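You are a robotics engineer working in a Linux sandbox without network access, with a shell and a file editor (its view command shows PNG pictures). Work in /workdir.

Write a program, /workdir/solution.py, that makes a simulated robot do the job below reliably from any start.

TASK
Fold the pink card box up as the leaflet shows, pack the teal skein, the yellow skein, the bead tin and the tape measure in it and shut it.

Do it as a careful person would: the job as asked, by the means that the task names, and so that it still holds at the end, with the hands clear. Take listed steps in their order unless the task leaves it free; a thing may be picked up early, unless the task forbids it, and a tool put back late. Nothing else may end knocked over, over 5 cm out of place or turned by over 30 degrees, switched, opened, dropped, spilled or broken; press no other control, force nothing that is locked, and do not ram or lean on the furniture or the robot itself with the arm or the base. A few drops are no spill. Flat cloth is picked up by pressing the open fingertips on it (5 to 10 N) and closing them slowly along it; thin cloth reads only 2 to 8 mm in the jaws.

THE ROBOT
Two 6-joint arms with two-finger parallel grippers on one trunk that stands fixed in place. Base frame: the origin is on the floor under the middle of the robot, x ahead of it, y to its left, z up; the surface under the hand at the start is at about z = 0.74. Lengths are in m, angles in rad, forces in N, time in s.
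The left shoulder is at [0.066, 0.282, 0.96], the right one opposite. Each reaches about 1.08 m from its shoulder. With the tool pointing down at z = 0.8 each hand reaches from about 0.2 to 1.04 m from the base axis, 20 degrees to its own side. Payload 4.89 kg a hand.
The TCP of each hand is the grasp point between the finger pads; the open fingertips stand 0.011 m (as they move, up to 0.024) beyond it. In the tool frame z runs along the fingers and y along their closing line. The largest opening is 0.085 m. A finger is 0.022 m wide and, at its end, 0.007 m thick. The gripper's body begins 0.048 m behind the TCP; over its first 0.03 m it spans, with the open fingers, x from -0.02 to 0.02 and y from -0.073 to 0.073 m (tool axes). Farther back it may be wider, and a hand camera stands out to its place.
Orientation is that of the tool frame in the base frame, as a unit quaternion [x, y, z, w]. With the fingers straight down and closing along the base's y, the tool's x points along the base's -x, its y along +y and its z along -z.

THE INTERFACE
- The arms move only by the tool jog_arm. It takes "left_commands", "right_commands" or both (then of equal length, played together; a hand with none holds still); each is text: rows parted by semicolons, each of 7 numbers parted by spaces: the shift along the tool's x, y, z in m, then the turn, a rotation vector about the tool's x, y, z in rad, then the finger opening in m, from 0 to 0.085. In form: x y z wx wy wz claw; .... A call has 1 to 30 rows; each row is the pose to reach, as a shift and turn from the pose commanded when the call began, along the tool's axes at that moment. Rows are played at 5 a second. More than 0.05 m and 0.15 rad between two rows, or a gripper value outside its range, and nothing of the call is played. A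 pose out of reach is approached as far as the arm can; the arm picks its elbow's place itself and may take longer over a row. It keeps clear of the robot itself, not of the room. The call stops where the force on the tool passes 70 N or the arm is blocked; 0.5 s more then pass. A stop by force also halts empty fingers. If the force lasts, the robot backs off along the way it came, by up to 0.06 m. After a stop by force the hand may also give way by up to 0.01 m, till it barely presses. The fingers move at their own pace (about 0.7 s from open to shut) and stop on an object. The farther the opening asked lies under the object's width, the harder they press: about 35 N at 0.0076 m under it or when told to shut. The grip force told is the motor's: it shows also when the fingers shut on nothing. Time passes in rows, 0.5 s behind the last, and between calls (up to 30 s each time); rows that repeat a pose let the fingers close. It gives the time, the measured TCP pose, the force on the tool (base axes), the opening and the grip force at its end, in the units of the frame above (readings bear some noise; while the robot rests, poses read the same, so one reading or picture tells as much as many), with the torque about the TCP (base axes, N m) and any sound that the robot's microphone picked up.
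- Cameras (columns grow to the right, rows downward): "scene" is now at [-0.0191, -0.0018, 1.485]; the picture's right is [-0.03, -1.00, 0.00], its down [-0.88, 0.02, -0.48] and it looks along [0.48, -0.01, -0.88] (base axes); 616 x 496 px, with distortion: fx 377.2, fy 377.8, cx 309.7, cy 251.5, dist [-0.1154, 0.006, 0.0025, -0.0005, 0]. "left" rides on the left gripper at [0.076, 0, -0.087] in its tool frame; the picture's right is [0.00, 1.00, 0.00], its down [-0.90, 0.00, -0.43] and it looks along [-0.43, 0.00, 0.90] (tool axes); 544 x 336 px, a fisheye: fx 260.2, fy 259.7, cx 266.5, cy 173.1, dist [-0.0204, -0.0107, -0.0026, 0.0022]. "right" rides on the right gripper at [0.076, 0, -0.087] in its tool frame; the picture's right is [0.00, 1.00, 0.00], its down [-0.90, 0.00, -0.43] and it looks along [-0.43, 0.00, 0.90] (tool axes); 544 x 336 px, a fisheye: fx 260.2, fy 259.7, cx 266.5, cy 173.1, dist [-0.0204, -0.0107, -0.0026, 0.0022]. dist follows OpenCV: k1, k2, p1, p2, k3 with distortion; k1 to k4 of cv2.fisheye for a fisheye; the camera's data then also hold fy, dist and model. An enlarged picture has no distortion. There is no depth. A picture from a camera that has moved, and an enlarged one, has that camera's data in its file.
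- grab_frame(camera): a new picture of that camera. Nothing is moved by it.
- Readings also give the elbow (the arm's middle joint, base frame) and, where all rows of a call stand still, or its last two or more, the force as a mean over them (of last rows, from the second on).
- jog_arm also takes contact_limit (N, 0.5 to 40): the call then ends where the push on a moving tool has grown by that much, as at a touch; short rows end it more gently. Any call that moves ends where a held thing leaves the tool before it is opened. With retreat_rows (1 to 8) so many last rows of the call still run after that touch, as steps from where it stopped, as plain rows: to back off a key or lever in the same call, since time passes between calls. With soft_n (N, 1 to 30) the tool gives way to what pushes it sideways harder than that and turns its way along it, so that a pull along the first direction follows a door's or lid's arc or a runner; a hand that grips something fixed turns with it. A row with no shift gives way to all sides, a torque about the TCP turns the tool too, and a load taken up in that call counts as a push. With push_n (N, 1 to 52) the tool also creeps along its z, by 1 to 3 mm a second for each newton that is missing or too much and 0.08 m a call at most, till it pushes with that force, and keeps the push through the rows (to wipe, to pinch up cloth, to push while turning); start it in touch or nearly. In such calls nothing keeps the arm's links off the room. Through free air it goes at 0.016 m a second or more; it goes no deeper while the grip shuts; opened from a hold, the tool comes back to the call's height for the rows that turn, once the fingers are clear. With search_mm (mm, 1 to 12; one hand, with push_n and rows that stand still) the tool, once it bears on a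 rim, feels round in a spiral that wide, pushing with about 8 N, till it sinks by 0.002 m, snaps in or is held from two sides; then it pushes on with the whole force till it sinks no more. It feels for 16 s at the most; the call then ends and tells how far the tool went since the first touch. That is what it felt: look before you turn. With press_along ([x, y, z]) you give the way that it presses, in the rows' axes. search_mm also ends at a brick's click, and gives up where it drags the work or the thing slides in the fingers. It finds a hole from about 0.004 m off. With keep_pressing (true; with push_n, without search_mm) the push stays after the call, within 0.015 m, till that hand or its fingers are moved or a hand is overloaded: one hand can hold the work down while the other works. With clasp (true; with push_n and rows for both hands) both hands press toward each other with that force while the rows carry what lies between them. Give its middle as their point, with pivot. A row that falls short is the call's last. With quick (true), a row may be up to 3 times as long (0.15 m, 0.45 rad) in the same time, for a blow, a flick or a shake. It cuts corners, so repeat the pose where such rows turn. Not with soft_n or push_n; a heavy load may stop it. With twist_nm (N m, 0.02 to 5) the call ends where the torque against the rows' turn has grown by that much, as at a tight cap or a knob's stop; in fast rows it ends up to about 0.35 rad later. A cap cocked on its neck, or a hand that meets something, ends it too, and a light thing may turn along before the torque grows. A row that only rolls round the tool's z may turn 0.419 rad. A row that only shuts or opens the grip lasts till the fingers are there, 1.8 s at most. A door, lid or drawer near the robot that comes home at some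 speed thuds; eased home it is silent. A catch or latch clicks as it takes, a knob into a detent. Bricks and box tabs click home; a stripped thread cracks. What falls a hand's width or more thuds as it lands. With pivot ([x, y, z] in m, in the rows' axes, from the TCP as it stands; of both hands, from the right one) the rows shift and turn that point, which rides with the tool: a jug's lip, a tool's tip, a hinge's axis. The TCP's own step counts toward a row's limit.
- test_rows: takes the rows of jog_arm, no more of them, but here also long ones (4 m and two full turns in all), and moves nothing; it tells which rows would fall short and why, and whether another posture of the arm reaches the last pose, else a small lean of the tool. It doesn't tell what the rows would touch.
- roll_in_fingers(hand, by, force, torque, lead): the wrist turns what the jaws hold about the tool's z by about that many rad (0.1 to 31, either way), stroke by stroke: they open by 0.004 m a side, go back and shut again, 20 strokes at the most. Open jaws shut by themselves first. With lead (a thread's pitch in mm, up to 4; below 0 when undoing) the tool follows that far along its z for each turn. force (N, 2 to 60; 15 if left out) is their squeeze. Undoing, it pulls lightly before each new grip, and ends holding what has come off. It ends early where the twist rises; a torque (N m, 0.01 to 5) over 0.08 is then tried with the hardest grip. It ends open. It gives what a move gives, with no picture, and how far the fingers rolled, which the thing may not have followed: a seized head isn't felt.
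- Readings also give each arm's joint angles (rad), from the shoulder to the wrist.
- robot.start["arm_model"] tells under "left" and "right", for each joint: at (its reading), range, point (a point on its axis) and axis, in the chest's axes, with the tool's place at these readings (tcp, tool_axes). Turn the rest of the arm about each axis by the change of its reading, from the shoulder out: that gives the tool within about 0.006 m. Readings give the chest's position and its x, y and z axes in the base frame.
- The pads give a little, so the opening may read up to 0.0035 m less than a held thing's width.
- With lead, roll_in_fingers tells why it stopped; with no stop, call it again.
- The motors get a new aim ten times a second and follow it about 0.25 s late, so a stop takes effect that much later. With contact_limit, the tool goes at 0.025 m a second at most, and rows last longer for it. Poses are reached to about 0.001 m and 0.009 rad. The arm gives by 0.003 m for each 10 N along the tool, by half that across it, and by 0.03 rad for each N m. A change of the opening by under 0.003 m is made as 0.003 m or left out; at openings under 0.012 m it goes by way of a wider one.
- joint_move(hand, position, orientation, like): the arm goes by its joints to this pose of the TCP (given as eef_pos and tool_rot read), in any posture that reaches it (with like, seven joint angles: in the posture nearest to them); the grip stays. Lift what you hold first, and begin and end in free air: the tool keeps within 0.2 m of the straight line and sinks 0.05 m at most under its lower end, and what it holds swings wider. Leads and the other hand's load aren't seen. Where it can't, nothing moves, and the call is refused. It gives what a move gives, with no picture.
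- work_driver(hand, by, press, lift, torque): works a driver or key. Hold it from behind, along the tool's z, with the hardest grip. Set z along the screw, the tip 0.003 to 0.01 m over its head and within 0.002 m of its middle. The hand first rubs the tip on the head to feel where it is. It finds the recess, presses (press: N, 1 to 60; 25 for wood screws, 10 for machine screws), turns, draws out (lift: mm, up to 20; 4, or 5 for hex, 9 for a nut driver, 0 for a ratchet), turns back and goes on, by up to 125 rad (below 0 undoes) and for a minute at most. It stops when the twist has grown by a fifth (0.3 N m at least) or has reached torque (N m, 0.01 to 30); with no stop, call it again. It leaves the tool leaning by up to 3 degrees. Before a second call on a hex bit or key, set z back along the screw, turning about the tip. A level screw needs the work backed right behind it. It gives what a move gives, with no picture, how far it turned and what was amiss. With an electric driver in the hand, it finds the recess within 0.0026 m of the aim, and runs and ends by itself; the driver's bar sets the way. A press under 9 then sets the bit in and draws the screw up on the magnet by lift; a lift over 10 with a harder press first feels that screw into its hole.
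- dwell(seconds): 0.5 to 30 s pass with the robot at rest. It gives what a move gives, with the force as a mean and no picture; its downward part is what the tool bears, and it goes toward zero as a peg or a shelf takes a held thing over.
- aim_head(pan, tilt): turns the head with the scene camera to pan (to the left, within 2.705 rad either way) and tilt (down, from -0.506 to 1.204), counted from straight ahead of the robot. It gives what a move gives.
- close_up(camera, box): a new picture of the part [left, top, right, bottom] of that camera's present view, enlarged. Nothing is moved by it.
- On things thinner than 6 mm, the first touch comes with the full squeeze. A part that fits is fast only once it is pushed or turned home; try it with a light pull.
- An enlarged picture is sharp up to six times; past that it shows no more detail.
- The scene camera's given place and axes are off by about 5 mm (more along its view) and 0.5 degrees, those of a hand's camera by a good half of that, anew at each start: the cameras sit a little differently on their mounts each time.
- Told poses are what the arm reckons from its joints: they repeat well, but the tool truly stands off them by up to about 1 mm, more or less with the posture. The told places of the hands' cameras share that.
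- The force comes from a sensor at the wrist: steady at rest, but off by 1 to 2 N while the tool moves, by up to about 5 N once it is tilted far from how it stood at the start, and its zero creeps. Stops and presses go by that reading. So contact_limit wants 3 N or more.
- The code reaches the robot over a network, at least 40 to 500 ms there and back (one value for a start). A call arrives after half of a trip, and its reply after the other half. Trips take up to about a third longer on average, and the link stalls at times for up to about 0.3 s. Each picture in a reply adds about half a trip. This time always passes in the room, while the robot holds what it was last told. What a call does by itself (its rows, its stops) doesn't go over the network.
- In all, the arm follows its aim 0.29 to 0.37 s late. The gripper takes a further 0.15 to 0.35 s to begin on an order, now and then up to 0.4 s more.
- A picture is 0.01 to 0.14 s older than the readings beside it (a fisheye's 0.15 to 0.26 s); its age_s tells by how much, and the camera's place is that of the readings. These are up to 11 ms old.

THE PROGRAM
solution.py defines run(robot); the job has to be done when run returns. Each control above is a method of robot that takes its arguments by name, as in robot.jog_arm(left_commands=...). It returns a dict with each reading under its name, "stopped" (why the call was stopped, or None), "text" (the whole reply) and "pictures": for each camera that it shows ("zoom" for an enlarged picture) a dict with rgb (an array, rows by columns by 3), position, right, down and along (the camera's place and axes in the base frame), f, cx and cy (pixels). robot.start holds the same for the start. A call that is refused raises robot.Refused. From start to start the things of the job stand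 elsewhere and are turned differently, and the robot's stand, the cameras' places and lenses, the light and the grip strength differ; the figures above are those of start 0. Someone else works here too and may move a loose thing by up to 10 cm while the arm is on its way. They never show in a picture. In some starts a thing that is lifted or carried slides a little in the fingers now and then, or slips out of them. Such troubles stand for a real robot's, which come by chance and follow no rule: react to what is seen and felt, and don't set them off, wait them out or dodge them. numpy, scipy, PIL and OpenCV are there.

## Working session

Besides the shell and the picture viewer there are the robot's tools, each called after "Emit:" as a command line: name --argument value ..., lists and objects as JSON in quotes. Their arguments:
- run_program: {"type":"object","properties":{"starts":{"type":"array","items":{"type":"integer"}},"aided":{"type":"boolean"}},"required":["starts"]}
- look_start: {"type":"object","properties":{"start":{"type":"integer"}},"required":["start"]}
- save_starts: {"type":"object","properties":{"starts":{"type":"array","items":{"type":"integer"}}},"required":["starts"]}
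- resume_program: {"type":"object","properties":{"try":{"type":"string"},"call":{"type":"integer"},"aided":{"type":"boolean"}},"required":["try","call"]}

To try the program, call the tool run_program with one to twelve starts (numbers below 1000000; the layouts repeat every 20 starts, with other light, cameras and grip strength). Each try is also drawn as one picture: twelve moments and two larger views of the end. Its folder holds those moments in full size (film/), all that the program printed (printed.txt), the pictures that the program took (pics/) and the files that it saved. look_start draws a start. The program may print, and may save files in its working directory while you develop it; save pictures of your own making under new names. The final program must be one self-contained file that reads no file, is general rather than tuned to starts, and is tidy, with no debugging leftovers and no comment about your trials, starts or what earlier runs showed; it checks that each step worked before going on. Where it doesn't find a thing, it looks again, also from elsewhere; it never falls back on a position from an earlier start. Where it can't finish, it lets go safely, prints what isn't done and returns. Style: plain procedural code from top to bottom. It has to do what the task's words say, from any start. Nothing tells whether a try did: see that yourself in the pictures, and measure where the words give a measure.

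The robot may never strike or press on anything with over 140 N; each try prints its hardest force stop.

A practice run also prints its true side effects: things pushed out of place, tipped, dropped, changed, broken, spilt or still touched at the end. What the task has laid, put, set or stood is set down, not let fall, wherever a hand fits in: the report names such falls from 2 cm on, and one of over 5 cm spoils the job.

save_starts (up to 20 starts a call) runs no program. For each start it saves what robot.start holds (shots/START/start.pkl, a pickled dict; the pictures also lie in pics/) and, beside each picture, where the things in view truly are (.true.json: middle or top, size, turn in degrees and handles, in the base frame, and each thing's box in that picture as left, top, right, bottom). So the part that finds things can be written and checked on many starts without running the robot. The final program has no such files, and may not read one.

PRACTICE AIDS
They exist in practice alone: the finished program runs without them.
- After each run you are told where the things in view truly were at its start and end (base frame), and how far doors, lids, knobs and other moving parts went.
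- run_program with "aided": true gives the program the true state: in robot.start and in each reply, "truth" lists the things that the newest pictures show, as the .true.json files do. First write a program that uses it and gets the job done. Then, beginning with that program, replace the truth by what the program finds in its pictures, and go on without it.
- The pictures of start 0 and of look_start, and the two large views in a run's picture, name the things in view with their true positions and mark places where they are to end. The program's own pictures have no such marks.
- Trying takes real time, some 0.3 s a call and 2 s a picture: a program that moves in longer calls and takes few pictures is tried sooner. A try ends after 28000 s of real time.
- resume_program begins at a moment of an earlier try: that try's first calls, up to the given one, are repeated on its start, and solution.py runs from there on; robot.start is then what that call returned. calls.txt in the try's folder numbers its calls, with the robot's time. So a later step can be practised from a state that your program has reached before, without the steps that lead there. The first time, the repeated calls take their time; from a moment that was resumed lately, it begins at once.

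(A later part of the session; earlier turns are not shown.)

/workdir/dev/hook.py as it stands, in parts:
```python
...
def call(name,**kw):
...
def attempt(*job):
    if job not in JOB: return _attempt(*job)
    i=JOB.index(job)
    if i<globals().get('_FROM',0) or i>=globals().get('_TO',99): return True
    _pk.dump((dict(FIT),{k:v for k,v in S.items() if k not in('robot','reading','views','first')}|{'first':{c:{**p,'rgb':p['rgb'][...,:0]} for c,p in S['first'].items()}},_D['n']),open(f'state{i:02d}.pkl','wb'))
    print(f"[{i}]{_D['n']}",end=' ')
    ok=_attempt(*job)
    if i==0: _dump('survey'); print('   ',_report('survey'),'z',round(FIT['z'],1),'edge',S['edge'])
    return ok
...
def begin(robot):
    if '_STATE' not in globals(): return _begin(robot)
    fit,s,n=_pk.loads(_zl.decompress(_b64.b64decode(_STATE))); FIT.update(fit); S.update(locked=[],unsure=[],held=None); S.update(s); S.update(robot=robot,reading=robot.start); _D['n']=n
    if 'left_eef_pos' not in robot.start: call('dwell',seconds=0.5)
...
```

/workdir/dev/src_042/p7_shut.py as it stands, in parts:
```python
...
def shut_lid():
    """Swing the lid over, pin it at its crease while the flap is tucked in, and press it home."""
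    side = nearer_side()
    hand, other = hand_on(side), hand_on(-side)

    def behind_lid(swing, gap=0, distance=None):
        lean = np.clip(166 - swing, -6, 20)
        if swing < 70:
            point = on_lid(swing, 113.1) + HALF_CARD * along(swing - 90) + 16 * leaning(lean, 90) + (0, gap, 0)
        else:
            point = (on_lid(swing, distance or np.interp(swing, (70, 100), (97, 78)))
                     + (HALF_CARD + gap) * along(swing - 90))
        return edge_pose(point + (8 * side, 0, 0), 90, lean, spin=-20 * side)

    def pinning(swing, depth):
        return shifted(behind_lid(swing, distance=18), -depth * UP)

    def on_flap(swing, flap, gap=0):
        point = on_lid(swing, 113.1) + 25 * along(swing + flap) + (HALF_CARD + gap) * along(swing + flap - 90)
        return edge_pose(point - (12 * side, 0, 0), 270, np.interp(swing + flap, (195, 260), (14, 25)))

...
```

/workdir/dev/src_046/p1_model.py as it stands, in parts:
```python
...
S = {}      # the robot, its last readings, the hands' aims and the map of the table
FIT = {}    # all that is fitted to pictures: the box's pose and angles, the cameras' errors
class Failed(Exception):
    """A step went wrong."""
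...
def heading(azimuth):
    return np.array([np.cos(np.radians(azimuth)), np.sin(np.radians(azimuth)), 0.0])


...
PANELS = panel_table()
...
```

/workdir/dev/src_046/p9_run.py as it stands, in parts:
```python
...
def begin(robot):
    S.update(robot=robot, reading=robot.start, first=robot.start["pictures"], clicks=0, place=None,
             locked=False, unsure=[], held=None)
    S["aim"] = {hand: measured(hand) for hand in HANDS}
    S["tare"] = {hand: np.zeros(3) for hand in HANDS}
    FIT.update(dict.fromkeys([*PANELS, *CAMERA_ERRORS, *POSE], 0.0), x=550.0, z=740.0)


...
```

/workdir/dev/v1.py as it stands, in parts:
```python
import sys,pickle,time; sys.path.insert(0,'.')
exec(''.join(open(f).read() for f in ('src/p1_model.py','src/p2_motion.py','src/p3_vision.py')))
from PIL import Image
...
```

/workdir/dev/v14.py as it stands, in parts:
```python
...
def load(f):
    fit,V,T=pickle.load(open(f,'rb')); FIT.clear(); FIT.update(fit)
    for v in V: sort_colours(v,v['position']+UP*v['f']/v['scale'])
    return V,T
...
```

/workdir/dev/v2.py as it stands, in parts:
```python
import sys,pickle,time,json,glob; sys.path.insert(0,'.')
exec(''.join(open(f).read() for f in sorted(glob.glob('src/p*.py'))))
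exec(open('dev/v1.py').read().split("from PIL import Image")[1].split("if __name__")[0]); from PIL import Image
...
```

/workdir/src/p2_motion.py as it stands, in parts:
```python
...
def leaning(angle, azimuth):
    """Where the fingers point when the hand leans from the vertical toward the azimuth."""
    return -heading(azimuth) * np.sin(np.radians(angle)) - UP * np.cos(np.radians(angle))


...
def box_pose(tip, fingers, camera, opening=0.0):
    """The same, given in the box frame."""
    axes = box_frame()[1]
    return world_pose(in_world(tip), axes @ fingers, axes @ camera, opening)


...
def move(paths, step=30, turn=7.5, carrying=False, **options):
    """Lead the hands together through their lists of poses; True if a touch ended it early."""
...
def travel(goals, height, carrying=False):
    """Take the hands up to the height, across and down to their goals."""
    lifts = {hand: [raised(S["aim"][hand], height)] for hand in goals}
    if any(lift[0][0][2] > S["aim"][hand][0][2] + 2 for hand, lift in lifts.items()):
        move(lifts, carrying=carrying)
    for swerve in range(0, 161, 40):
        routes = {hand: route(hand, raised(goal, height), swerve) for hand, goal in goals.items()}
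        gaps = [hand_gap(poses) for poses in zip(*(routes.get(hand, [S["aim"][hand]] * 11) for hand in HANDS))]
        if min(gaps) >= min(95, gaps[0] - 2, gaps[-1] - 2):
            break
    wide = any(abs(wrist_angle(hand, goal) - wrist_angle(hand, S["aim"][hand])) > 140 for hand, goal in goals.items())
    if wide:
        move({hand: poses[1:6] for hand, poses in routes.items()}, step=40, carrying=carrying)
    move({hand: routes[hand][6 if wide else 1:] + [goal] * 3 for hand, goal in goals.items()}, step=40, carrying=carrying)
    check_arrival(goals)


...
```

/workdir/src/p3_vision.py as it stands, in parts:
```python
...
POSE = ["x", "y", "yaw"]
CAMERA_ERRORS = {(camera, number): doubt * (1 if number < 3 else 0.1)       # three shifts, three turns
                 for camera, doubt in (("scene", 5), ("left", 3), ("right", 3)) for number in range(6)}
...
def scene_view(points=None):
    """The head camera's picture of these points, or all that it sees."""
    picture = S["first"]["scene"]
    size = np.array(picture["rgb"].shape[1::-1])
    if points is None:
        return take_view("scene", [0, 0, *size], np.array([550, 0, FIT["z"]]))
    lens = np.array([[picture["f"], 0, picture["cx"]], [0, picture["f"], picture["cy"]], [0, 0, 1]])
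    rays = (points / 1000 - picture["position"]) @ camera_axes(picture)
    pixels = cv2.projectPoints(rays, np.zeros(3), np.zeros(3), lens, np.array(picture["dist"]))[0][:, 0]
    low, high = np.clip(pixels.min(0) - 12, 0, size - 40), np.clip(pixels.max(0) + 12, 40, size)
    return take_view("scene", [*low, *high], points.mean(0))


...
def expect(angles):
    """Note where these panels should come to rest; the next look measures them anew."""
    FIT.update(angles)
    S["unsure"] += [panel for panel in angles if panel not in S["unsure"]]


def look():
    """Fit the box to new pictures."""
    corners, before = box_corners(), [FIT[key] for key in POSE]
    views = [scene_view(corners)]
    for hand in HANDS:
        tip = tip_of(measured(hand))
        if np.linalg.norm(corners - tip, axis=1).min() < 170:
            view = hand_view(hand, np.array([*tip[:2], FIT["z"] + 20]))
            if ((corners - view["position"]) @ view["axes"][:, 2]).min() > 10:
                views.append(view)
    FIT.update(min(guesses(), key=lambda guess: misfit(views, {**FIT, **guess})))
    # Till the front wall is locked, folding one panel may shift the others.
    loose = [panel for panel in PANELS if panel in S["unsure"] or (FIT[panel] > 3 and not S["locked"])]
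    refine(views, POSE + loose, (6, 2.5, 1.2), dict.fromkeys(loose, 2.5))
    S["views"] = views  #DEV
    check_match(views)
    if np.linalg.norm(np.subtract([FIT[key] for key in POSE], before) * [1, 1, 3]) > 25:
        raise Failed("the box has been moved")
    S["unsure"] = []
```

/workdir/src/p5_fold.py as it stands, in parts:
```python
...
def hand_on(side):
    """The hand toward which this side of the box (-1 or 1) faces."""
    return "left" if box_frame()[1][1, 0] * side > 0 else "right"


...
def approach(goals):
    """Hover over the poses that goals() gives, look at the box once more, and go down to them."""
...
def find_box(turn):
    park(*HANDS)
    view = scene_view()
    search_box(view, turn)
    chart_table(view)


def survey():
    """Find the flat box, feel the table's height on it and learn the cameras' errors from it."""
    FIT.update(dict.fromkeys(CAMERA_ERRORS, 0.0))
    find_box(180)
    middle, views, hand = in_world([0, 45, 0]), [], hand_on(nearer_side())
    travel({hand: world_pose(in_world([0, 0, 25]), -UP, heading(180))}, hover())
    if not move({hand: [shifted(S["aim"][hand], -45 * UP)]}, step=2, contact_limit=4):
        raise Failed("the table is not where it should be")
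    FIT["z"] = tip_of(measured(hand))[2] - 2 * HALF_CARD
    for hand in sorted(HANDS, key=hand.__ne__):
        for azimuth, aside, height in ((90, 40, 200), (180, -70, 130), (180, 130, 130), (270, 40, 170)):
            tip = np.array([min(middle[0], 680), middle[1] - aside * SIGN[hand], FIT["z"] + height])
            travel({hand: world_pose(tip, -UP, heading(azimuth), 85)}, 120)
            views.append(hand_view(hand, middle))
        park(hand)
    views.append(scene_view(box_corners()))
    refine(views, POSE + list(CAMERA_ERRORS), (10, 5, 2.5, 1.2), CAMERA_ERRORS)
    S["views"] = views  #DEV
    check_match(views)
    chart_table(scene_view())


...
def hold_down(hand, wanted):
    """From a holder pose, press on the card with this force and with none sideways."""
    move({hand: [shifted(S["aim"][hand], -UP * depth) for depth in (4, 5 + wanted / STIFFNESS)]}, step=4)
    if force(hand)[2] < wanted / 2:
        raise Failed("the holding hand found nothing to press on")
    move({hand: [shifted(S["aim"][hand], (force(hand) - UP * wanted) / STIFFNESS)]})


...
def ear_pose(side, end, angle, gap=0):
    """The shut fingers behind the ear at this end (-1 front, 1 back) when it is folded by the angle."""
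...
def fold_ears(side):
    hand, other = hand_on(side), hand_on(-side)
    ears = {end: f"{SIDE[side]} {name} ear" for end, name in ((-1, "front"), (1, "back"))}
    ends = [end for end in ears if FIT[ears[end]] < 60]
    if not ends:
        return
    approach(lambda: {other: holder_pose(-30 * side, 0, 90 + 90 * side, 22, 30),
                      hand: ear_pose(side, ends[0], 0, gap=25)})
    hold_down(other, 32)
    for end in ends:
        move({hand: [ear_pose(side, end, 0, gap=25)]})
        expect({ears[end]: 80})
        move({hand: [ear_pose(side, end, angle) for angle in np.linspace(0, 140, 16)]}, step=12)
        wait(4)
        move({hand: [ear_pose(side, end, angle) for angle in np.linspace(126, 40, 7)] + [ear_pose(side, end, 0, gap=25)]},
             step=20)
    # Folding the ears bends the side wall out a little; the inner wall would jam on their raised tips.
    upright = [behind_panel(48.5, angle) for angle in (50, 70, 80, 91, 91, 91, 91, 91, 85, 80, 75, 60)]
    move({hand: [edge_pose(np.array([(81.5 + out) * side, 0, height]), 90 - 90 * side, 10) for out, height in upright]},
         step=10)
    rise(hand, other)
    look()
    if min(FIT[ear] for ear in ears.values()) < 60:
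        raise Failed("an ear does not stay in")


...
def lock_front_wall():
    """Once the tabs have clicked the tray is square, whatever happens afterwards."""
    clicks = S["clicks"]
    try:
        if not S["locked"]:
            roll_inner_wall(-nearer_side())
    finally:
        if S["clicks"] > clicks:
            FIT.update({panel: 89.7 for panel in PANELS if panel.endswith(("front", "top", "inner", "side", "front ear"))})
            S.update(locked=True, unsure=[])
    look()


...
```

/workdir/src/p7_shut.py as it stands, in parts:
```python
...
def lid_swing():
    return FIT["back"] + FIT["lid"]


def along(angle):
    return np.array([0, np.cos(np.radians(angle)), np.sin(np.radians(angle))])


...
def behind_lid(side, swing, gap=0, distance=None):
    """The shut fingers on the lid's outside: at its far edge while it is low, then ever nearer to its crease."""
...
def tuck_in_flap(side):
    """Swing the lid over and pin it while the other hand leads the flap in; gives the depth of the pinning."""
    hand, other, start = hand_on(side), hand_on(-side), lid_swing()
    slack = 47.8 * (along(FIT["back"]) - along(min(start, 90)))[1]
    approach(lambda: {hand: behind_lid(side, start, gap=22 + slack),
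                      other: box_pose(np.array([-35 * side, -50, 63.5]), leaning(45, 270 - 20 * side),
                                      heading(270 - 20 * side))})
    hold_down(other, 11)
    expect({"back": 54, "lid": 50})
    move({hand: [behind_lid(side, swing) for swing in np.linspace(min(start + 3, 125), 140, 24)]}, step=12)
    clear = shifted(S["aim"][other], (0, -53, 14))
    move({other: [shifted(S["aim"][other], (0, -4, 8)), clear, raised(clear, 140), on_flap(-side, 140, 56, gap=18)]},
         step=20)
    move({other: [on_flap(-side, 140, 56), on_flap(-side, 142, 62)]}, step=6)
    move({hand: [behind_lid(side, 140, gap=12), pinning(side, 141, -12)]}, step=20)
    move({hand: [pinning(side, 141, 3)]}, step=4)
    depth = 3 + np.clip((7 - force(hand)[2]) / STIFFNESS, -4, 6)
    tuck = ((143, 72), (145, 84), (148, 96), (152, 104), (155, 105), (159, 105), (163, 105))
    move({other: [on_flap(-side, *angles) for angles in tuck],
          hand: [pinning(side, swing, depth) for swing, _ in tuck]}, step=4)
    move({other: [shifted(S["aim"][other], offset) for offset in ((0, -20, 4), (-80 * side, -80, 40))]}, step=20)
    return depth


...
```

View /workdir/dev/m0.png

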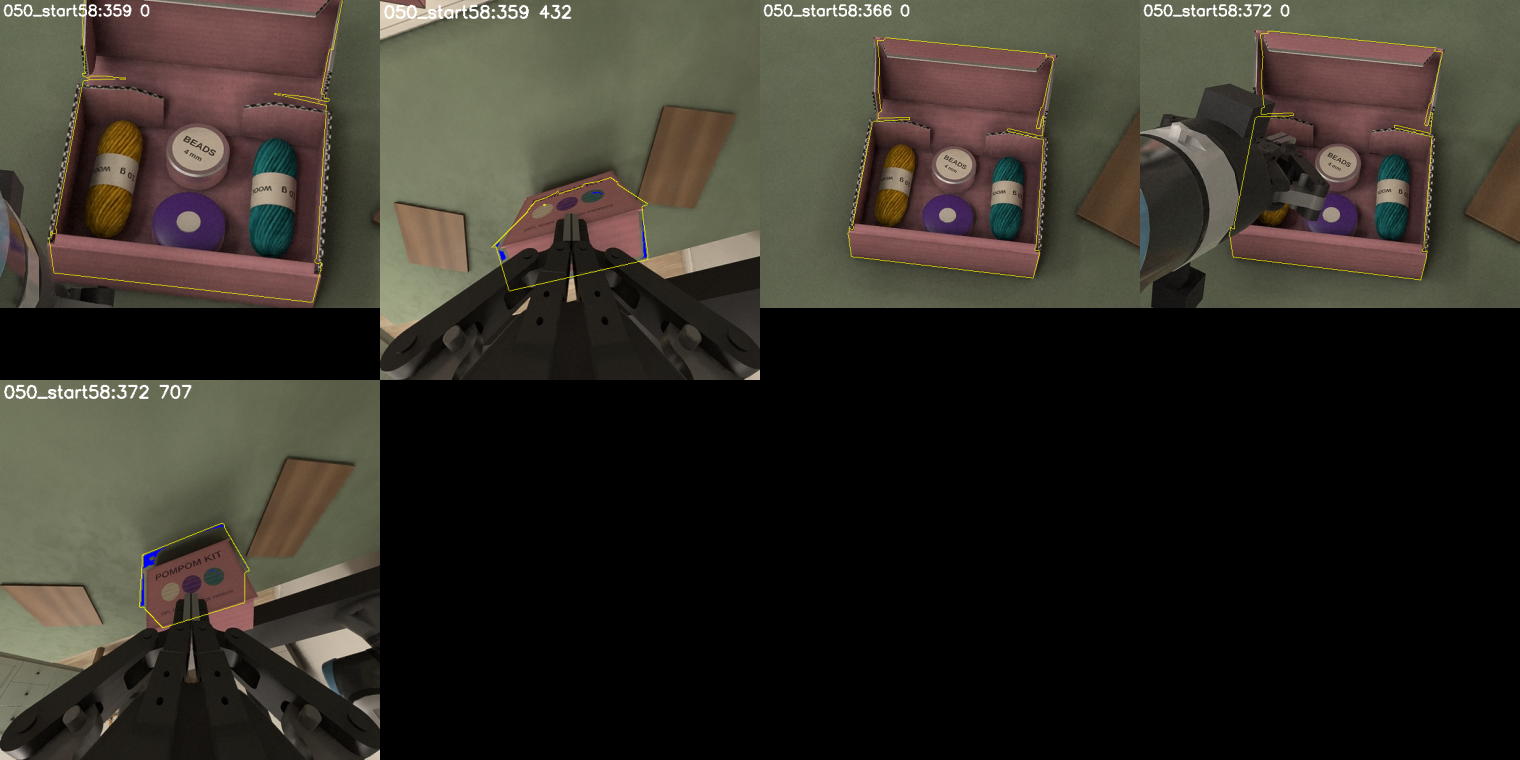

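```bash
cd /workdir; python3 - <<'E'
p='src/p3_vision.py'; s=open(p).read()
s=s.replace('''        raise Failed("the box has been moved")
    S["unsure"] = []
''','''        raise Failed("the box has been moved")
    if len(views) > 1:      # the head camera alone cannot tell every angle
        S["unsure"] = []
''')
open(p,'w').write(s)
p='src/p7_shut.py'; s=open(p).read()
a=s.index('    hand, other, start = hand_on(side), hand_on(-side), lid_swing()'); b=s.index('    hold_down(other, 11)')
s=s[:a]+'''    hand, other = hand_on(side), hand_on(-side)

    def ready():
        slack = 47.8 * (along(FIT["back"]) - along(min(lid_swing(), 90)))[1]
        azimuth = 270 - 20 * side
        return {hand: behind_lid(side, lid_swing(), gap=22 + slack),
                other: box_pose(np.array([-35 * side, -50, 63.5]), leaning(45, azimuth), heading(azimuth))}

    approach(ready)
'''+s[b:]
s=s.replace('''    expect({"back": 54, "lid": 50})
    move({hand: [behind_lid(side, swing) for swing in np.linspace(min(start + 3, 125), 140, 24)]}, step=12)
''','''    swings = np.linspace(min(lid_swing() + 3, 125), 140, 24)
    expect({"back": 54, "lid": 50})
    move({hand: [behind_lid(side, swing) for swing in swings]}, step=12)
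''')
open(p,'w').write(s)
E
python3 - <<'E'
import pickle,glob
import numpy as np
# how often did looks have only the scene view in normal runs
n=k=0
for f in sorted(glob.glob('/workdir/runs/046_start5[2-9]/look*.pkl')):
    fit,V,T=pickle.load(open(f,'rb')); n+=1
    if len(V)==1: k+=1; print(f[-25:],end=' ')
print(n,k)
E
dev/mk from=050_start58:16 sab2
```

```text
s/046_start59/look170.pkl 204 1
resume runs/050_start58 call 335
```

Emit:
resume_program --try "050_start58" --call 335 --aided true

```text
start 58: the program ran to its end; ended at 985 s after 58 calls; force stops 0; side effects: none; picture: runs/051_start58/film.png
truly, at the start (base frame, m): pink card box middle [0.459, 0.089, 0.741], turned -114.0 degrees; skein middle [0.441, 0.375, 0.757], turned -117.0 degrees; pink card box inside top [0.46, 0.088, 0.743], turned -114.0 degrees; skein middle [0.508, 0.333, 0.757], turned -126.0 degrees; bead tin middle [0.49, -0.224, 0.756], turned -110.0 degrees; tape measure middle [0.415, -0.187, 0.754], turned -88.0 degrees; pink card box right lid wing middle [0.574, -0.067, 0.741], turned to 0.0 degrees (shut 90.0, open 0.0); pink card box right back ear middle [0.493, -0.042, 0.741], turned to 0.0 degrees (shut 90.0, open 0.0); skein board middle [0.474, 0.354, 0.743], turned -122.0 degrees; notions board middle [0.453, -0.204, 0.743], turned -118.0 degrees; pink card box lid middle [0.61, 0.021, 0.741], turned to -0.0 degrees (shut 90.0, open 0.0); pink card box lid flap middle [0.68, -0.01, 0.741], turned to 0.0 degrees (shut 90.0, open 0.0); pink card box back wall middle [0.537, 0.054, 0.741], turned to -0.0 degrees (shut 90.0, open 0.0); pink card box right side middle [0.415, -0.008, 0.741], turned to -0.0 degrees (shut 90.0, open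 0.0); pink card box left lid wing middle [0.651, 0.106, 0.741], turned to 0.0 degrees (shut 90.0, open 0.0); pink card box right front ear middle [0.336, 0.028, 0.741], turned to -0.0 degrees (shut 90.0, open 0.0)
truly, at the end (base frame, m): pink card box middle [0.401, 0.007, 0.741], turned -93.0 degrees; skein middle [0.404, -0.046, 0.754], turned 178.0 degrees; pink card box inside top [0.402, 0.007, 0.743], turned -93.0 degrees; skein middle [0.408, 0.061, 0.754], turned 174.0 degrees; bead tin middle [0.435, 0.005, 0.753], turned -118.0 degrees; tape measure middle [0.379, 0.007, 0.751], turned -141.0 degrees; skein board middle [0.474, 0.354, 0.743], turned -122.0 degrees; notions board middle [0.453, -0.204, 0.743], turned -118.0 degrees; pink card box left lid wing middle [0.41, 0.083, 0.768], turned to 92.8 degrees (shut 90.0, open 0.0); pink card box left side middle [0.405, 0.088, 0.766], turned to 90.9 degrees (shut 90.0, open 0.0); pink card box right lid wing middle [0.402, -0.07, 0.768], turned to 91.4 degrees (shut 90.0, open 0.0); pink card box right side middle [0.396, -0.074, 0.766], turned to 90.4 degrees (shut 90.0, open 0.0); pink card box left back ear middle [0.462, 0.058, 0.765], turned to 89.5 degrees (shut 90.0, open 0.0); pink card box right back ear middle [0.456, -0.05, 0.765], turned to 89.4 degrees (shut 90.0, open 0.0); pink card box lid middle [0.408, 0.006, 0.786], turned to 95.7 degrees (shut 90.0, open 0.0); pink card box wall top middle [0.342, 0.01, 0.79], turned to 81.9 degrees (shut 90.0, open 0.0)
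truly, parts that move: pink card box right lid wing turns from 90 (shut) to 0 (open) degrees: 0 at the start, 0 to 94.8 on the way, 91.4 at the end; pink card box right back ear turns from 90 (shut) to 0 (open) degrees: 0 at the start, 0 to 100.3 on the way, 89.4 at the end; pink card box lid turns from 90 (shut) to 0 (open) degrees: -0 at the start, -0 to 95.8 on the way, 95.7 at the end; pink card box lid flap turns from 90 (shut) to 0 (open) degrees: 0 at the start, 0 to 93.8 on the way, 83.9 at the end; pink card box back wall turns from 90 (shut) to 0 (open) degrees: -0 at the start, -0 to 90.6 on the way, 87.6 at the end; pink card box right side turns from 90 (shut) to 0 (open) degrees: -0 at the start, -0 to 90.4 on the way, 90.4 at the end; pink card box left lid wing turns from 90 (shut) to 0 (open) degrees: 0 at the start, 0 to 96.2 on the way, 92.8 at the end; pink card box right front ear turns from 90 (shut) to 0 (open) degrees: -0 at the start, -0 to 89.6 on the way, 89.6 at the end
[16]335 While shutting the lid: the box does not look as it should
```

```bash
cd /workdir; dev/mk final; awk 'length>120{print FILENAME":"FNR": "length}' solution.py; python3 -m pyflakes solution.py 2>&1 | head; python3 - <<'E'
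import ast,re
src=open('/workdir/solution.py').read(); t=ast.parse(src)
names=[n.name for n in t.body if isinstance(n,(ast.FunctionDef,ast.ClassDef))]+[x.id for n in t.body if isinstance(n,ast.Assign) for x in n.targets if isinstance(x,ast.Name)]
for n in names:
    if len(re.findall(r'\b'+n+r'\b',src))<2: print('unused',n)
for k in set(re.findall(r'(?:S|view)\["(\w+)"\]',src)): print(k,len(re.findall(r'"'+k+'"|\b'+k+'=',src)),end='; ')
E
wc solution.py; grep -n "#" solution.py | cut -c1-150
```

```text
solution.py:336: 122
solution.py:853: 122
solution.py:941: 123
python3.13: No module named pyflakes
unused run
table 9; mount 2; locked 2; rgb 8; scale 5; aim 32; tare 3; axes 3; reading 4; green 2; pink 7; camera 4; held 5; known 2; room 9; clicks 6; edge 9; card 4; ends 5; position 6; unsure 8; first 2; base 5; robot 2; centre 3; f 7; place 3;  1377  8034 62415 solution.py
21:S = {}      # the robot, its last readings, the hands' aims and the map of the table
22:FIT = {}    # all that is fitted to pictures: the box's pose and angles, the cameras' errors
49:# ---------------------------------------------------------------- the box
124:# ---------------------------------------------------------------- moving the hands
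125:# A pose is (TCP position, tool axes as columns, finger opening) in the robot's frame.
127:STIFFNESS = 2.6     # N per mm that a fingertip gives
128:WRIST_RANGE = 168   # how far the last joint may turn either way
129:NEAREST = 285       # how near the wrist comes to the arm's foot, with the fingers pointing down
130:FARTHEST = 895      # and how far from it
304:        # The fingertips merely came off the card. Go on, and give the other hand its aim back.
354:# ---------------------------------------------------------------- seeing
355:# A view is an undistorted picture with its camera's data and its colours sorted out.
357:CELL = 5                                    # of the map of the table
361:CAMERA_ERRORS = {(camera, number): doubt * (1 if number < 3 else 0.1)       # three shifts, three turns
384:    # The hands and arms reflect the colours round them, but dimmer and paler.
553:    # Till the front wall is locked, folding one panel may shift the others.
559:    if len(views) > 1:      # the head camera alone cannot tell every angle
563:# ---------------------------------------------------------------- choosing where to work
564:# A place is what a stage of the work needs round the box, in the box frame: bare table for
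565:# the fingers, free room and the outline within which the wrists move; and the base's least x.
643:# ---------------------------------------------------------------- finding and sliding the box
738:# ---------------------------------------------------------------- folding
739:# One hand holds the box down while the other folds. Card springs back to about 0.6 of the
740:# angle at which it was held, so each panel is pushed well past where it is to stay.
855:    # Folding the ears bends the side wall out a little; the inner wall would jam on their raised tips.
987:# ---------------------------------------------------------------- packing
989:# name: length, width, height of its outline over the table, fingertips' height over its underside, place in the box
996:PIXEL = 1.5     # of the plans in which things are sought
997:BOARD = 6       # the thickness of the boards on which they lie
1005:    # The tin's lid is a disc that is whiter than all round it.
1111:    if name == "tape measure":      # its tab is to point into a corner of its place
1226:# ---------------------------------------------------------------- shutting
1227:# The swing is the sum of the back wall's and the lid's angles: 180 when the box is shut.
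1314:# ---------------------------------------------------------------- the job
```

```bash
cd /workdir; python3 - <<'E'
import glob
def rep(p,a,b):
    s=open(p).read(); assert a in s,(p,a); open(p,'w').write(s.replace(a,b))
rep('src/p2_motion.py','''    if wide:
        move({hand: poses[1:6] for hand, poses in routes.items()}, step=40, carrying=carrying)
    move({hand: routes[hand][6 if wide else 1:] + [goal] * 3 for hand, goal in goals.items()}, step=40, carrying=carrying)
''','''    if wide:
        move({hand: poses[1:6] for hand, poses in routes.items()}, step=40, carrying=carrying)
    rest = {hand: routes[hand][6 if wide else 1:] + [goal] * 3 for hand, goal in goals.items()}
    move(rest, step=40, carrying=carrying)
''')
rep('src/p5_fold.py','''        move({hand: [ear_pose(side, end, angle) for angle in np.linspace(126, 40, 7)] + [ear_pose(side, end, 0, gap=25)]},
             step=20)
''','''        back = [ear_pose(side, end, angle) for angle in np.linspace(126, 40, 7)]
        move({hand: back + [ear_pose(side, end, 0, gap=25)]}, step=20)
''')
rep('src/p5_fold.py','''            FIT.update({panel: 89.7 for panel in PANELS if panel.endswith(("front", "top", "inner", "side", "front ear"))})
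''','''            square = ("front", "top", "inner", "side", "front ear")
            FIT.update({panel: 89.7 for panel in PANELS if panel.endswith(square)})
''')
for p in glob.glob('src/p*.py'):
    s=open(p).read(); open(p,'w').write(s.replace('S["first"]','S["cameras"]').replace('first=robot.start["pictures"]','cameras=dict(robot.start["pictures"])'))
rep('src/p5_fold.py','''def survey():
    """Find the flat box, feel the table's height on it and learn the cameras' errors from it."""
    FIT.update(dict.fromkeys(CAMERA_ERRORS, 0.0))
    find_box(180)
''','''def discover_box():
    """Seek the flat box, turning the head to other parts of the table if need be."""
    for pan, tilt in ((0, 1.1), (0.35, 1.0), (-0.35, 1.0), (0, 0.8)):
        FIT.update(dict.fromkeys([*CAMERA_ERRORS, *POSE], 0.0), x=550.0)
        try:
            return find_box(180)
        except Failed:
            call("aim_head", pan=pan, tilt=tilt)
            S["cameras"]["scene"] = call("grab_frame", camera="scene")["pictures"]["scene"]
    raise Failed("the box is nowhere to be seen")


def survey():
    """Find the flat box, feel the table's height on it and learn the cameras' errors from it."""
    discover_box()
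''')
s=open('dev/hook.py').read().replace("'views','first')}|{'first':","'views','cameras')}|{'cameras':").replace("S['first'].items()","S['cameras'].items()").replace("S.update(s); S.update(robot","S.update(s); S.setdefault('cameras',s.get('first')); S.update(robot"); open('dev/hook.py','w').write(s)
E
cat > dev/sab3.py <<'E'
_search=search_box; _c=[0]
def search_box(view,turn):
    _c[0]+=1; _search(view,turn)
    if _c[0]<3: raise Failed('sabotage')
E
dev/mk to=2 sab3; grep -n "begin(robot):" -A6 src/p9_run.py
```

```text
23:def begin(robot):
24-    S.update(robot=robot, reading=robot.start, cameras=dict(robot.start["pictures"]), clicks=0, place=None,
25-             locked=False, unsure=[], held=None)
26-    S["aim"] = {hand: measured(hand) for hand in HANDS}
27-    S["tare"] = {hand: np.zeros(3) for hand in HANDS}
28-    FIT.update(dict.fromkeys([*PANELS, *CAMERA_ERRORS, *POSE], 0.0), x=550.0, z=740.0)
29-
```

Emit:
run_program --starts '[58]' --aided true

```text
start 58: the program ran to its end; ended at 149 s after 53 calls; force stops 0; side effects: none; picture: runs/052_start58/film.png
truly, at the start (base frame, m): pink card box middle [0.459, 0.089, 0.741], turned -114.0 degrees; skein middle [0.441, 0.375, 0.757], turned -117.0 degrees; pink card box inside top [0.46, 0.088, 0.743], turned -114.0 degrees; skein middle [0.508, 0.333, 0.757], turned -126.0 degrees; bead tin middle [0.49, -0.224, 0.756], turned -110.0 degrees; tape measure middle [0.415, -0.187, 0.754], turned -88.0 degrees; pink card box right lid wing middle [0.574, -0.067, 0.741], turned to 0.0 degrees (shut 90.0, open 0.0); pink card box right back ear middle [0.493, -0.042, 0.741], turned to 0.0 degrees (shut 90.0, open 0.0); skein board middle [0.474, 0.354, 0.743], turned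 -122.0 degrees; notions board middle [0.453, -0.204, 0.743], turned -118.0 degrees; pink card box lid middle [0.61, 0.021, 0.741], turned to -0.0 degrees (shut 90.0, open 0.0); pink card box lid flap middle [0.68, -0.01, 0.741], turned to 0.0 degrees (shut 90.0, open 0.0); pink card box back wall middle [0.537, 0.054, 0.741], turned to -0.0 degrees (shut 90.0, open 0.0); pink card box right side middle [0.415, -0.008, 0.741], turned to -0.0 degrees (shut 90.0, open 0.0); pink card box left lid wing middle [0.651, 0.106, 0.741], turned to 0.0 degrees (shut 90.0, open 0.0); pink card box right front ear middle [0.336, 0.028, 0.741], turned to -0.0 degrees (shut 90.0, open 0.0)
truly, at the end (base frame, m): pink card box middle [0.458, 0.089, 0.742], turned -114.0 degrees; skein middle [0.441, 0.375, 0.757], turned -117.0 degrees; pink card box inside top [0.46, 0.089, 0.743], turned -114.0 degrees; skein middle [0.508, 0.333, 0.757], turned -126.0 degrees; bead tin middle [0.49, -0.224, 0.756], turned -110.0 degrees; tape measure middle [0.415, -0.187, 0.754], turned -88.0 degrees; skein board middle [0.474, 0.354, 0.743], turned -122.0 degrees; pink card box left front ear middle [0.421, 0.221, 0.742], turned to 0.0 degrees (shut 90.0, open 0.0); notions board middle [0.453, -0.204, 0.743], turned -118.0 degrees; pink card box left side middle [0.501, 0.186, 0.742], turned to 0.0 degrees (shut 90.0, open 0.0); pink card box left back ear middle [0.579, 0.151, 0.742], turned to 0.0 degrees (shut 90.0, open 0.0); pink card box front wall middle [0.38, 0.124, 0.742], turned to 0.0 degrees (shut 90.0, open 0.0); pink card box wall top middle [0.355, 0.136, 0.742], turned to -0.0 degrees (shut 90.0, open 0.0); pink card box inner wall middle [0.33, 0.147, 0.742], turned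 to -0.0 degrees (shut 90.0, open 0.0); pink card box right back ear middle [0.501, -0.024, 0.765], turned to -1.1 degrees (shut 90.0, open 0.0); pink card box back wall middle [0.536, 0.054, 0.742], turned to -0.0 degrees (shut 90.0, open 0.0)
truly, parts that move: pink card box right lid wing turns from 90 (shut) to 0 (open) degrees: 0 at the start, 0 to 0 on the way, 0 at the end; pink card box right back ear turns from 90 (shut) to 0 (open) degrees: 0 at the start, -3.9 to 0 on the way, -1.1 at the end; pink card box lid turns from 90 (shut) to 0 (open) degrees: -0 at the start, -0 to -0 on the way, -0 at the end; pink card box lid flap turns from 90 (shut) to 0 (open) degrees: 0 at the start, 0 to 0 on the way, 0 at the end; pink card box back wall turns from 90 (shut) to 0 (open) degrees: -0 at the start, -0 to -0 on the way, -0 at the end; pink card box right side turns from 90 (shut) to 0 (open) degrees: -0 at the start, -0 to 136.4 on the way, 80.8 at the end; pink card box left lid wing turns from 90 (shut) to 0 (open) degrees: 0 at the start, 0 to 0 on the way, 0 at the end; pink card box right front ear turns from 90 (shut) to 0 (open) degrees: -0 at the start, -4 to -0 on the way, -1 at the end
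[0]0     33 survey (458.8 88.6 -114.2) err(-0.2 -0.4 -0.2) z 739.6 edge 250
[1]33
```

```bash
cd /workdir; dev/mk final; cp solution.py dev/final_053.py; cp -r src dev/src_053; grep -c DEV solution.py
```

```text
0
```

Emit:
run_program --starts '[60,61,62,63,64,65,66,67,68,69,70,71]'

```text
start 60: the program ran to its end; ended at 902 s after 396 calls; force stops 0; side effects: none; picture: runs/053_start60/film.png
truly, at the start (base frame, m): pink card box middle [0.408, 0.028, 0.741], turned -86.0 degrees; skein middle [0.39, 0.311, 0.757], turned 140.0 degrees; pink card box inside top [0.41, 0.028, 0.743], turned -86.0 degrees; skein middle [0.334, 0.254, 0.757], turned 131.0 degrees; bead tin middle [0.411, -0.368, 0.756], turned -170.0 degrees; tape measure middle [0.405, -0.285, 0.754], turned -148.0 degrees; pink card box left back ear middle [0.485, 0.139, 0.741], turned to 0.0 degrees (shut 90.0, open 0.0); pink card box left lid wing middle [0.57, 0.135, 0.741], turned to 0.0 degrees (shut 90.0, open 0.0); pink card box left side middle [0.4, 0.133, 0.741], turned to -0.0 degrees (shut 90.0, open 0.0); pink card box lid middle [0.574, 0.04, 0.741], turned to -0.0 degrees (shut 90.0, open 0.0); pink card box back wall middle [0.494, 0.034, 0.741], turned to -0.0 degrees (shut 90.0, open 0.0); skein board middle [0.362, 0.283, 0.743], turned 135.0 degrees; box leaflet middle [0.786, 0.09, 0.873], turned -83.0 degrees; pink card box lid flap middle [0.65, 0.046, 0.741], turned to 0.0 degrees (shut 90.0, open 0.0); notions board middle [0.409, -0.326, 0.743], turned -178.0 degrees; pink card box left front ear middle [0.313, 0.126, 0.741], turned to -0.0 degrees (shut 90.0, open 0.0)
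truly, at the end (base frame, m): pink card box middle [0.397, 0.001, 0.741], turned -89.0 degrees; skein middle [0.408, -0.051, 0.754], turned -178.0 degrees; pink card box inside top [0.399, 0.001, 0.743], turned -89.0 degrees; skein middle [0.404, 0.054, 0.754], turned 179.0 degrees; bead tin middle [0.432, 0.002, 0.753], turned -153.0 degrees; tape measure middle [0.376, -0.001, 0.751], turned -132.0 degrees; notions board middle [0.409, -0.326, 0.743], turned -178.0 degrees; skein board middle [0.362, 0.283, 0.743], turned 135.0 degrees; pink card box left lid wing middle [0.401, 0.076, 0.771], turned to 93.8 degrees (shut 90.0, open 0.0); pink card box right lid wing middle [0.403, -0.075, 0.771], turned to 95.3 degrees (shut 90.0, open 0.0); pink card box left side middle [0.396, 0.082, 0.766], turned to 89.6 degrees (shut 90.0, open 0.0); pink card box right side middle [0.398, -0.081, 0.766], turned to 89.6 degrees (shut 90.0, open 0.0); pink card box left back ear middle [0.455, 0.056, 0.766], turned to 89.4 degrees (shut 90.0, open 0.0); pink card box right back ear middle [0.456, -0.053, 0.766], turned to 89.4 degrees (shut 90.0, open 0.0); pink card box left front ear middle [0.338, 0.052, 0.766], turned to 89.6 degrees (shut 90.0, open 0.0); pink card box right front ear middle [0.34, -0.053, 0.766], turned to 89.6 degrees (shut 90.0, open 0.0)
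truly, parts that move: pink card box left back ear turns from 90 (shut) to 0 (open) degrees: 0 at the start, -4.7 to 141.2 on the way, 89.4 at the end; pink card box left lid wing turns from 90 (shut) to 0 (open) degrees: 0 at the start, 0 to 162.8 on the way, 93.8 at the end; pink card box left side turns from 90 (shut) to 0 (open) degrees: -0 at the start, -0 to 136.8 on the way, 89.6 at the end; pink card box lid turns from 90 (shut) to 0 (open) degrees: -0 at the start, -0 to 93.6 on the way, 93.6 at the end; pink card box back wall turns from 90 (shut) to 0 (open) degrees: -0 at the start, -0.3 to 90.5 on the way, 87.4 at the end; pink card box lid flap turns from 90 (shut) to 0 (open) degrees: 0 at the start, 0 to 107.5 on the way, 86 at the end; pink card box left front ear turns from 90 (shut) to 0 (open) degrees: -0 at the start, -4.8 to 140.7 on the way, 89.6 at the end; pink card box right side turns from 90 (shut) to 0 (open) degrees: -0 at the start, -0 to 136.5 on the way, 89.6 at the end
While packing the bead tin: a finger came down on something beside the bead tin

start 61: the program ran to its end; ended at 956 s after 395 calls; force stops 0; side effects: none; picture: runs/053_start61/film.png
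truly, at the start (base frame, m): pink card box middle [0.369, 0.051, 0.741], turned -70.0 degrees; skein middle [0.352, 0.456, 0.757], turned -167.0 degrees; pink card box inside top [0.37, 0.051, 0.743], turned -70.0 degrees; skein middle [0.363, 0.377, 0.757], turned -176.0 degrees; bead tin middle [0.383, -0.306, 0.756], turned -147.0 degrees; tape measure middle [0.346, -0.232, 0.754], turned -125.0 degrees; pink card box right back ear middle [0.485, -0.018, 0.741], turned to 0.0 degrees (shut 90.0, open 0.0); pink card box right lid wing middle [0.56, 0.021, 0.741], turned to 0.0 degrees (shut 90.0, open 0.0); skein board middle [0.358, 0.416, 0.743], turned -172.0 degrees; pink card box left lid wing middle [0.494, 0.198, 0.741], turned to 0.0 degrees (shut 90.0, open 0.0); pink card box right side middle [0.406, -0.048, 0.741], turned to -0.0 degrees (shut 90.0, open 0.0); box leaflet middle [0.826, -0.038, 0.873], turned -79.0 degrees; pink card box lid middle [0.525, 0.109, 0.741], turned to -0.0 degrees (shut 90.0, open 0.0); pink card box back wall middle [0.449, 0.081, 0.741], turned to -0.0 degrees (shut 90.0, open 0.0); pink card box left back ear middle [0.412, 0.179, 0.741], turned to 0.0 degrees (shut 90.0, open 0.0); pink card box lid flap middle [0.596, 0.135, 0.741], turned to 0.0 degrees (shut 90.0, open 0.0)
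truly, at the end (base frame, m): pink card box middle [0.375, 0.001, 0.741], turned -91.0 degrees; skein middle [0.381, -0.052, 0.754], turned -178.0 degrees; pink card box inside top [0.377, 0.001, 0.743], turned -91.0 degrees; skein middle [0.382, 0.053, 0.754], turned 178.0 degrees; tape measure middle [0.353, -0.001, 0.751], turned -136.0 degrees; notions board middle [0.365, -0.268, 0.743], turned -155.0 degrees; skein board middle [0.358, 0.416, 0.743], turned -172.0 degrees; pink card box left lid wing middle [0.38, 0.076, 0.772], turned to 96.2 degrees (shut 90.0, open 0.0); pink card box right lid wing middle [0.379, -0.075, 0.772], turned to 93.8 degrees (shut 90.0, open 0.0); pink card box left side middle [0.376, 0.083, 0.766], turned to 89.5 degrees (shut 90.0, open 0.0); pink card box right side middle [0.374, -0.081, 0.766], turned to 89.5 degrees (shut 90.0, open 0.0); pink card box left back ear middle [0.434, 0.055, 0.766], turned to 89.4 degrees (shut 90.0, open 0.0); pink card box right back ear middle [0.433, -0.054, 0.766], turned to 89.4 degrees (shut 90.0, open 0.0); pink card box lid middle [0.382, 0.001, 0.789], turned to 92.8 degrees (shut 90.0, open 0.0); pink card box left front ear middle [0.317, 0.054, 0.766], turned to 89.6 degrees (shut 90.0, open 0.0); pink card box right front ear middle [0.316, -0.051, 0.766], turned to 89.6 degrees (shut 90.0, open 0.0)
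truly, parts that move: pink card box right back ear turns from 90 (shut) to 0 (open) degrees: 0 at the start, -4.3 to 140.6 on the way, 89.4 at the end; pink card box right lid wing turns from 90 (shut) to 0 (open) degrees: 0 at the start, 0 to 161.5 on the way, 93.8 at the end; pink card box left lid wing turns from 90 (shut) to 0 (open) degrees: 0 at the start, 0 to 164.9 on the way, 96.2 at the end; pink card box right side turns from 90 (shut) to 0 (open) degrees: -0 at the start, -0 to 136.6 on the way, 89.5 at the end; pink card box lid turns from 90 (shut) to 0 (open) degrees: -0 at the start, -0 to 92.8 on the way, 92.8 at the end; pink card box back wall turns from 90 (shut) to 0 (open) degrees: -0 at the start, -0.4 to 90.5 on the way, 87.4 at the end; pink card box left back ear turns from 90 (shut) to 0 (open) degrees: 0 at the start, -4.5 to 139.4 on the way, 89.4 at the end; pink card box lid flap turns from 90 (shut) to 0 (open) degrees: 0 at the start, 0 to 107.8 on the way, 86.8 at the end
While locking the front wall: the tabs did not click into their slots

start 62: the program ran to its end; ended at 1025 s after 420 calls; force stops 0; side effects: none; picture: runs/053_start62/film.png
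truly, at the start (base frame, m): pink card box middle [0.706, -0.011, 0.741], turned -79.0 degrees; skein middle [0.733, 0.285, 0.757], turned 102.0 degrees; pink card box inside top [0.708, -0.011, 0.743], turned -79.0 degrees; skein middle [0.654, 0.275, 0.757], turned 93.0 degrees; bead tin middle [0.735, -0.301, 0.756], turned -68.0 degrees; tape measure middle [0.655, -0.323, 0.754], turned -46.0 degrees; notions board middle [0.694, -0.311, 0.743], turned -76.0 degrees; skein board middle [0.694, 0.28, 0.743], turned 97.0 degrees; pink card box right front ear middle [0.64, -0.131, 0.741], turned to -0.0 degrees (shut 90.0, open 0.0); pink card box right side middle [0.726, -0.115, 0.741], turned to -0.0 degrees (shut 90.0, open 0.0); pink card box left side middle [0.686, 0.093, 0.741], turned to -0.0 degrees (shut 90.0, open 0.0); pink card box right back ear middle [0.809, -0.099, 0.741], turned to 0.0 degrees (shut 90.0, open 0.0); pink card box left back ear middle [0.77, 0.109, 0.741], turned to 0.0 degrees (shut 90.0, open 0.0); pink card box left front ear middle [0.6, 0.077, 0.741], turned to -0.0 degrees (shut 90.0, open 0.0); pink card box left lid wing middle [0.854, 0.114, 0.741], turned to 0.0 degrees (shut 90.0, open 0.0); pink card box right lid wing middle [0.89, -0.072, 0.741], turned to 0.0 degrees (shut 90.0, open 0.0)
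truly, at the end (base frame, m): pink card box middle [0.566, -0.079, 0.741], turned -90.0 degrees; skein middle [0.573, -0.133, 0.754], turned -178.0 degrees; pink card box inside top [0.567, -0.079, 0.743], turned -90.0 degrees; skein middle [0.574, -0.026, 0.754], turned 176.0 degrees; bead tin middle [0.6, -0.08, 0.753], turned -60.0 degrees; tape measure middle [0.548, -0.081, 0.751], turned -47.0 degrees; pink card box right lid wing middle [0.57, -0.155, 0.772], turned to 91.9 degrees (shut 90.0, open 0.0); pink card box right side middle [0.566, -0.161, 0.766], turned to 89.5 degrees (shut 90.0, open 0.0); pink card box right front ear middle [0.507, -0.131, 0.766], turned to 89.6 degrees (shut 90.0, open 0.0); pink card box wall top middle [0.507, -0.079, 0.79], turned to 83.0 degrees (shut 90.0, open 0.0); pink card box lid middle [0.573, -0.079, 0.79], turned to 92.5 degrees (shut 90.0, open 0.0); pink card box lid flap middle [0.516, -0.079, 0.77], turned to 87.0 degrees (shut 90.0, open 0.0); pink card box inner wall middle [0.511, -0.079, 0.767], turned to 96.1 degrees (shut 90.0, open 0.0); pink card box front wall middle [0.504, -0.079, 0.766], turned to 89.4 degrees (shut 90.0, open 0.0); pink card box right back ear middle [0.624, -0.134, 0.766], turned to 89.4 degrees (shut 90.0, open 0.0); skein board middle [0.694, 0.28, 0.743], turned 97.0 degrees
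truly, parts that move: pink card box right front ear turns from 90 (shut) to 0 (open) degrees: -0 at the start, -0.4 to 140.1 on the way, 89.6 at the end; pink card box right side turns from 90 (shut) to 0 (open) degrees: -0 at the start, -0 to 134.3 on the way, 89.5 at the end; pink card box left side turns from 90 (shut) to 0 (open) degrees: -0 at the start, -0 to 135.8 on the way, 89.5 at the end; pink card box right back ear turns from 90 (shut) to 0 (open) degrees: 0 at the start, -0.4 to 140.6 on the way, 89.4 at the end; pink card box left back ear turns from 90 (shut) to 0 (open) degrees: 0 at the start, -2.7 to 138.7 on the way, 89.4 at the end; pink card box left front ear turns from 90 (shut) to 0 (open) degrees: -0 at the start, -2.7 to 136.8 on the way, 89.6 at the end; pink card box left lid wing turns from 90 (shut) to 0 (open) degrees: 0 at the start, 0 to 161.5 on the way, 94.1 at the end; pink card box right lid wing turns from 90 (shut) to 0 (open) degrees: 0 at the start, 0 to 159.2 on the way, 91.9 at the end
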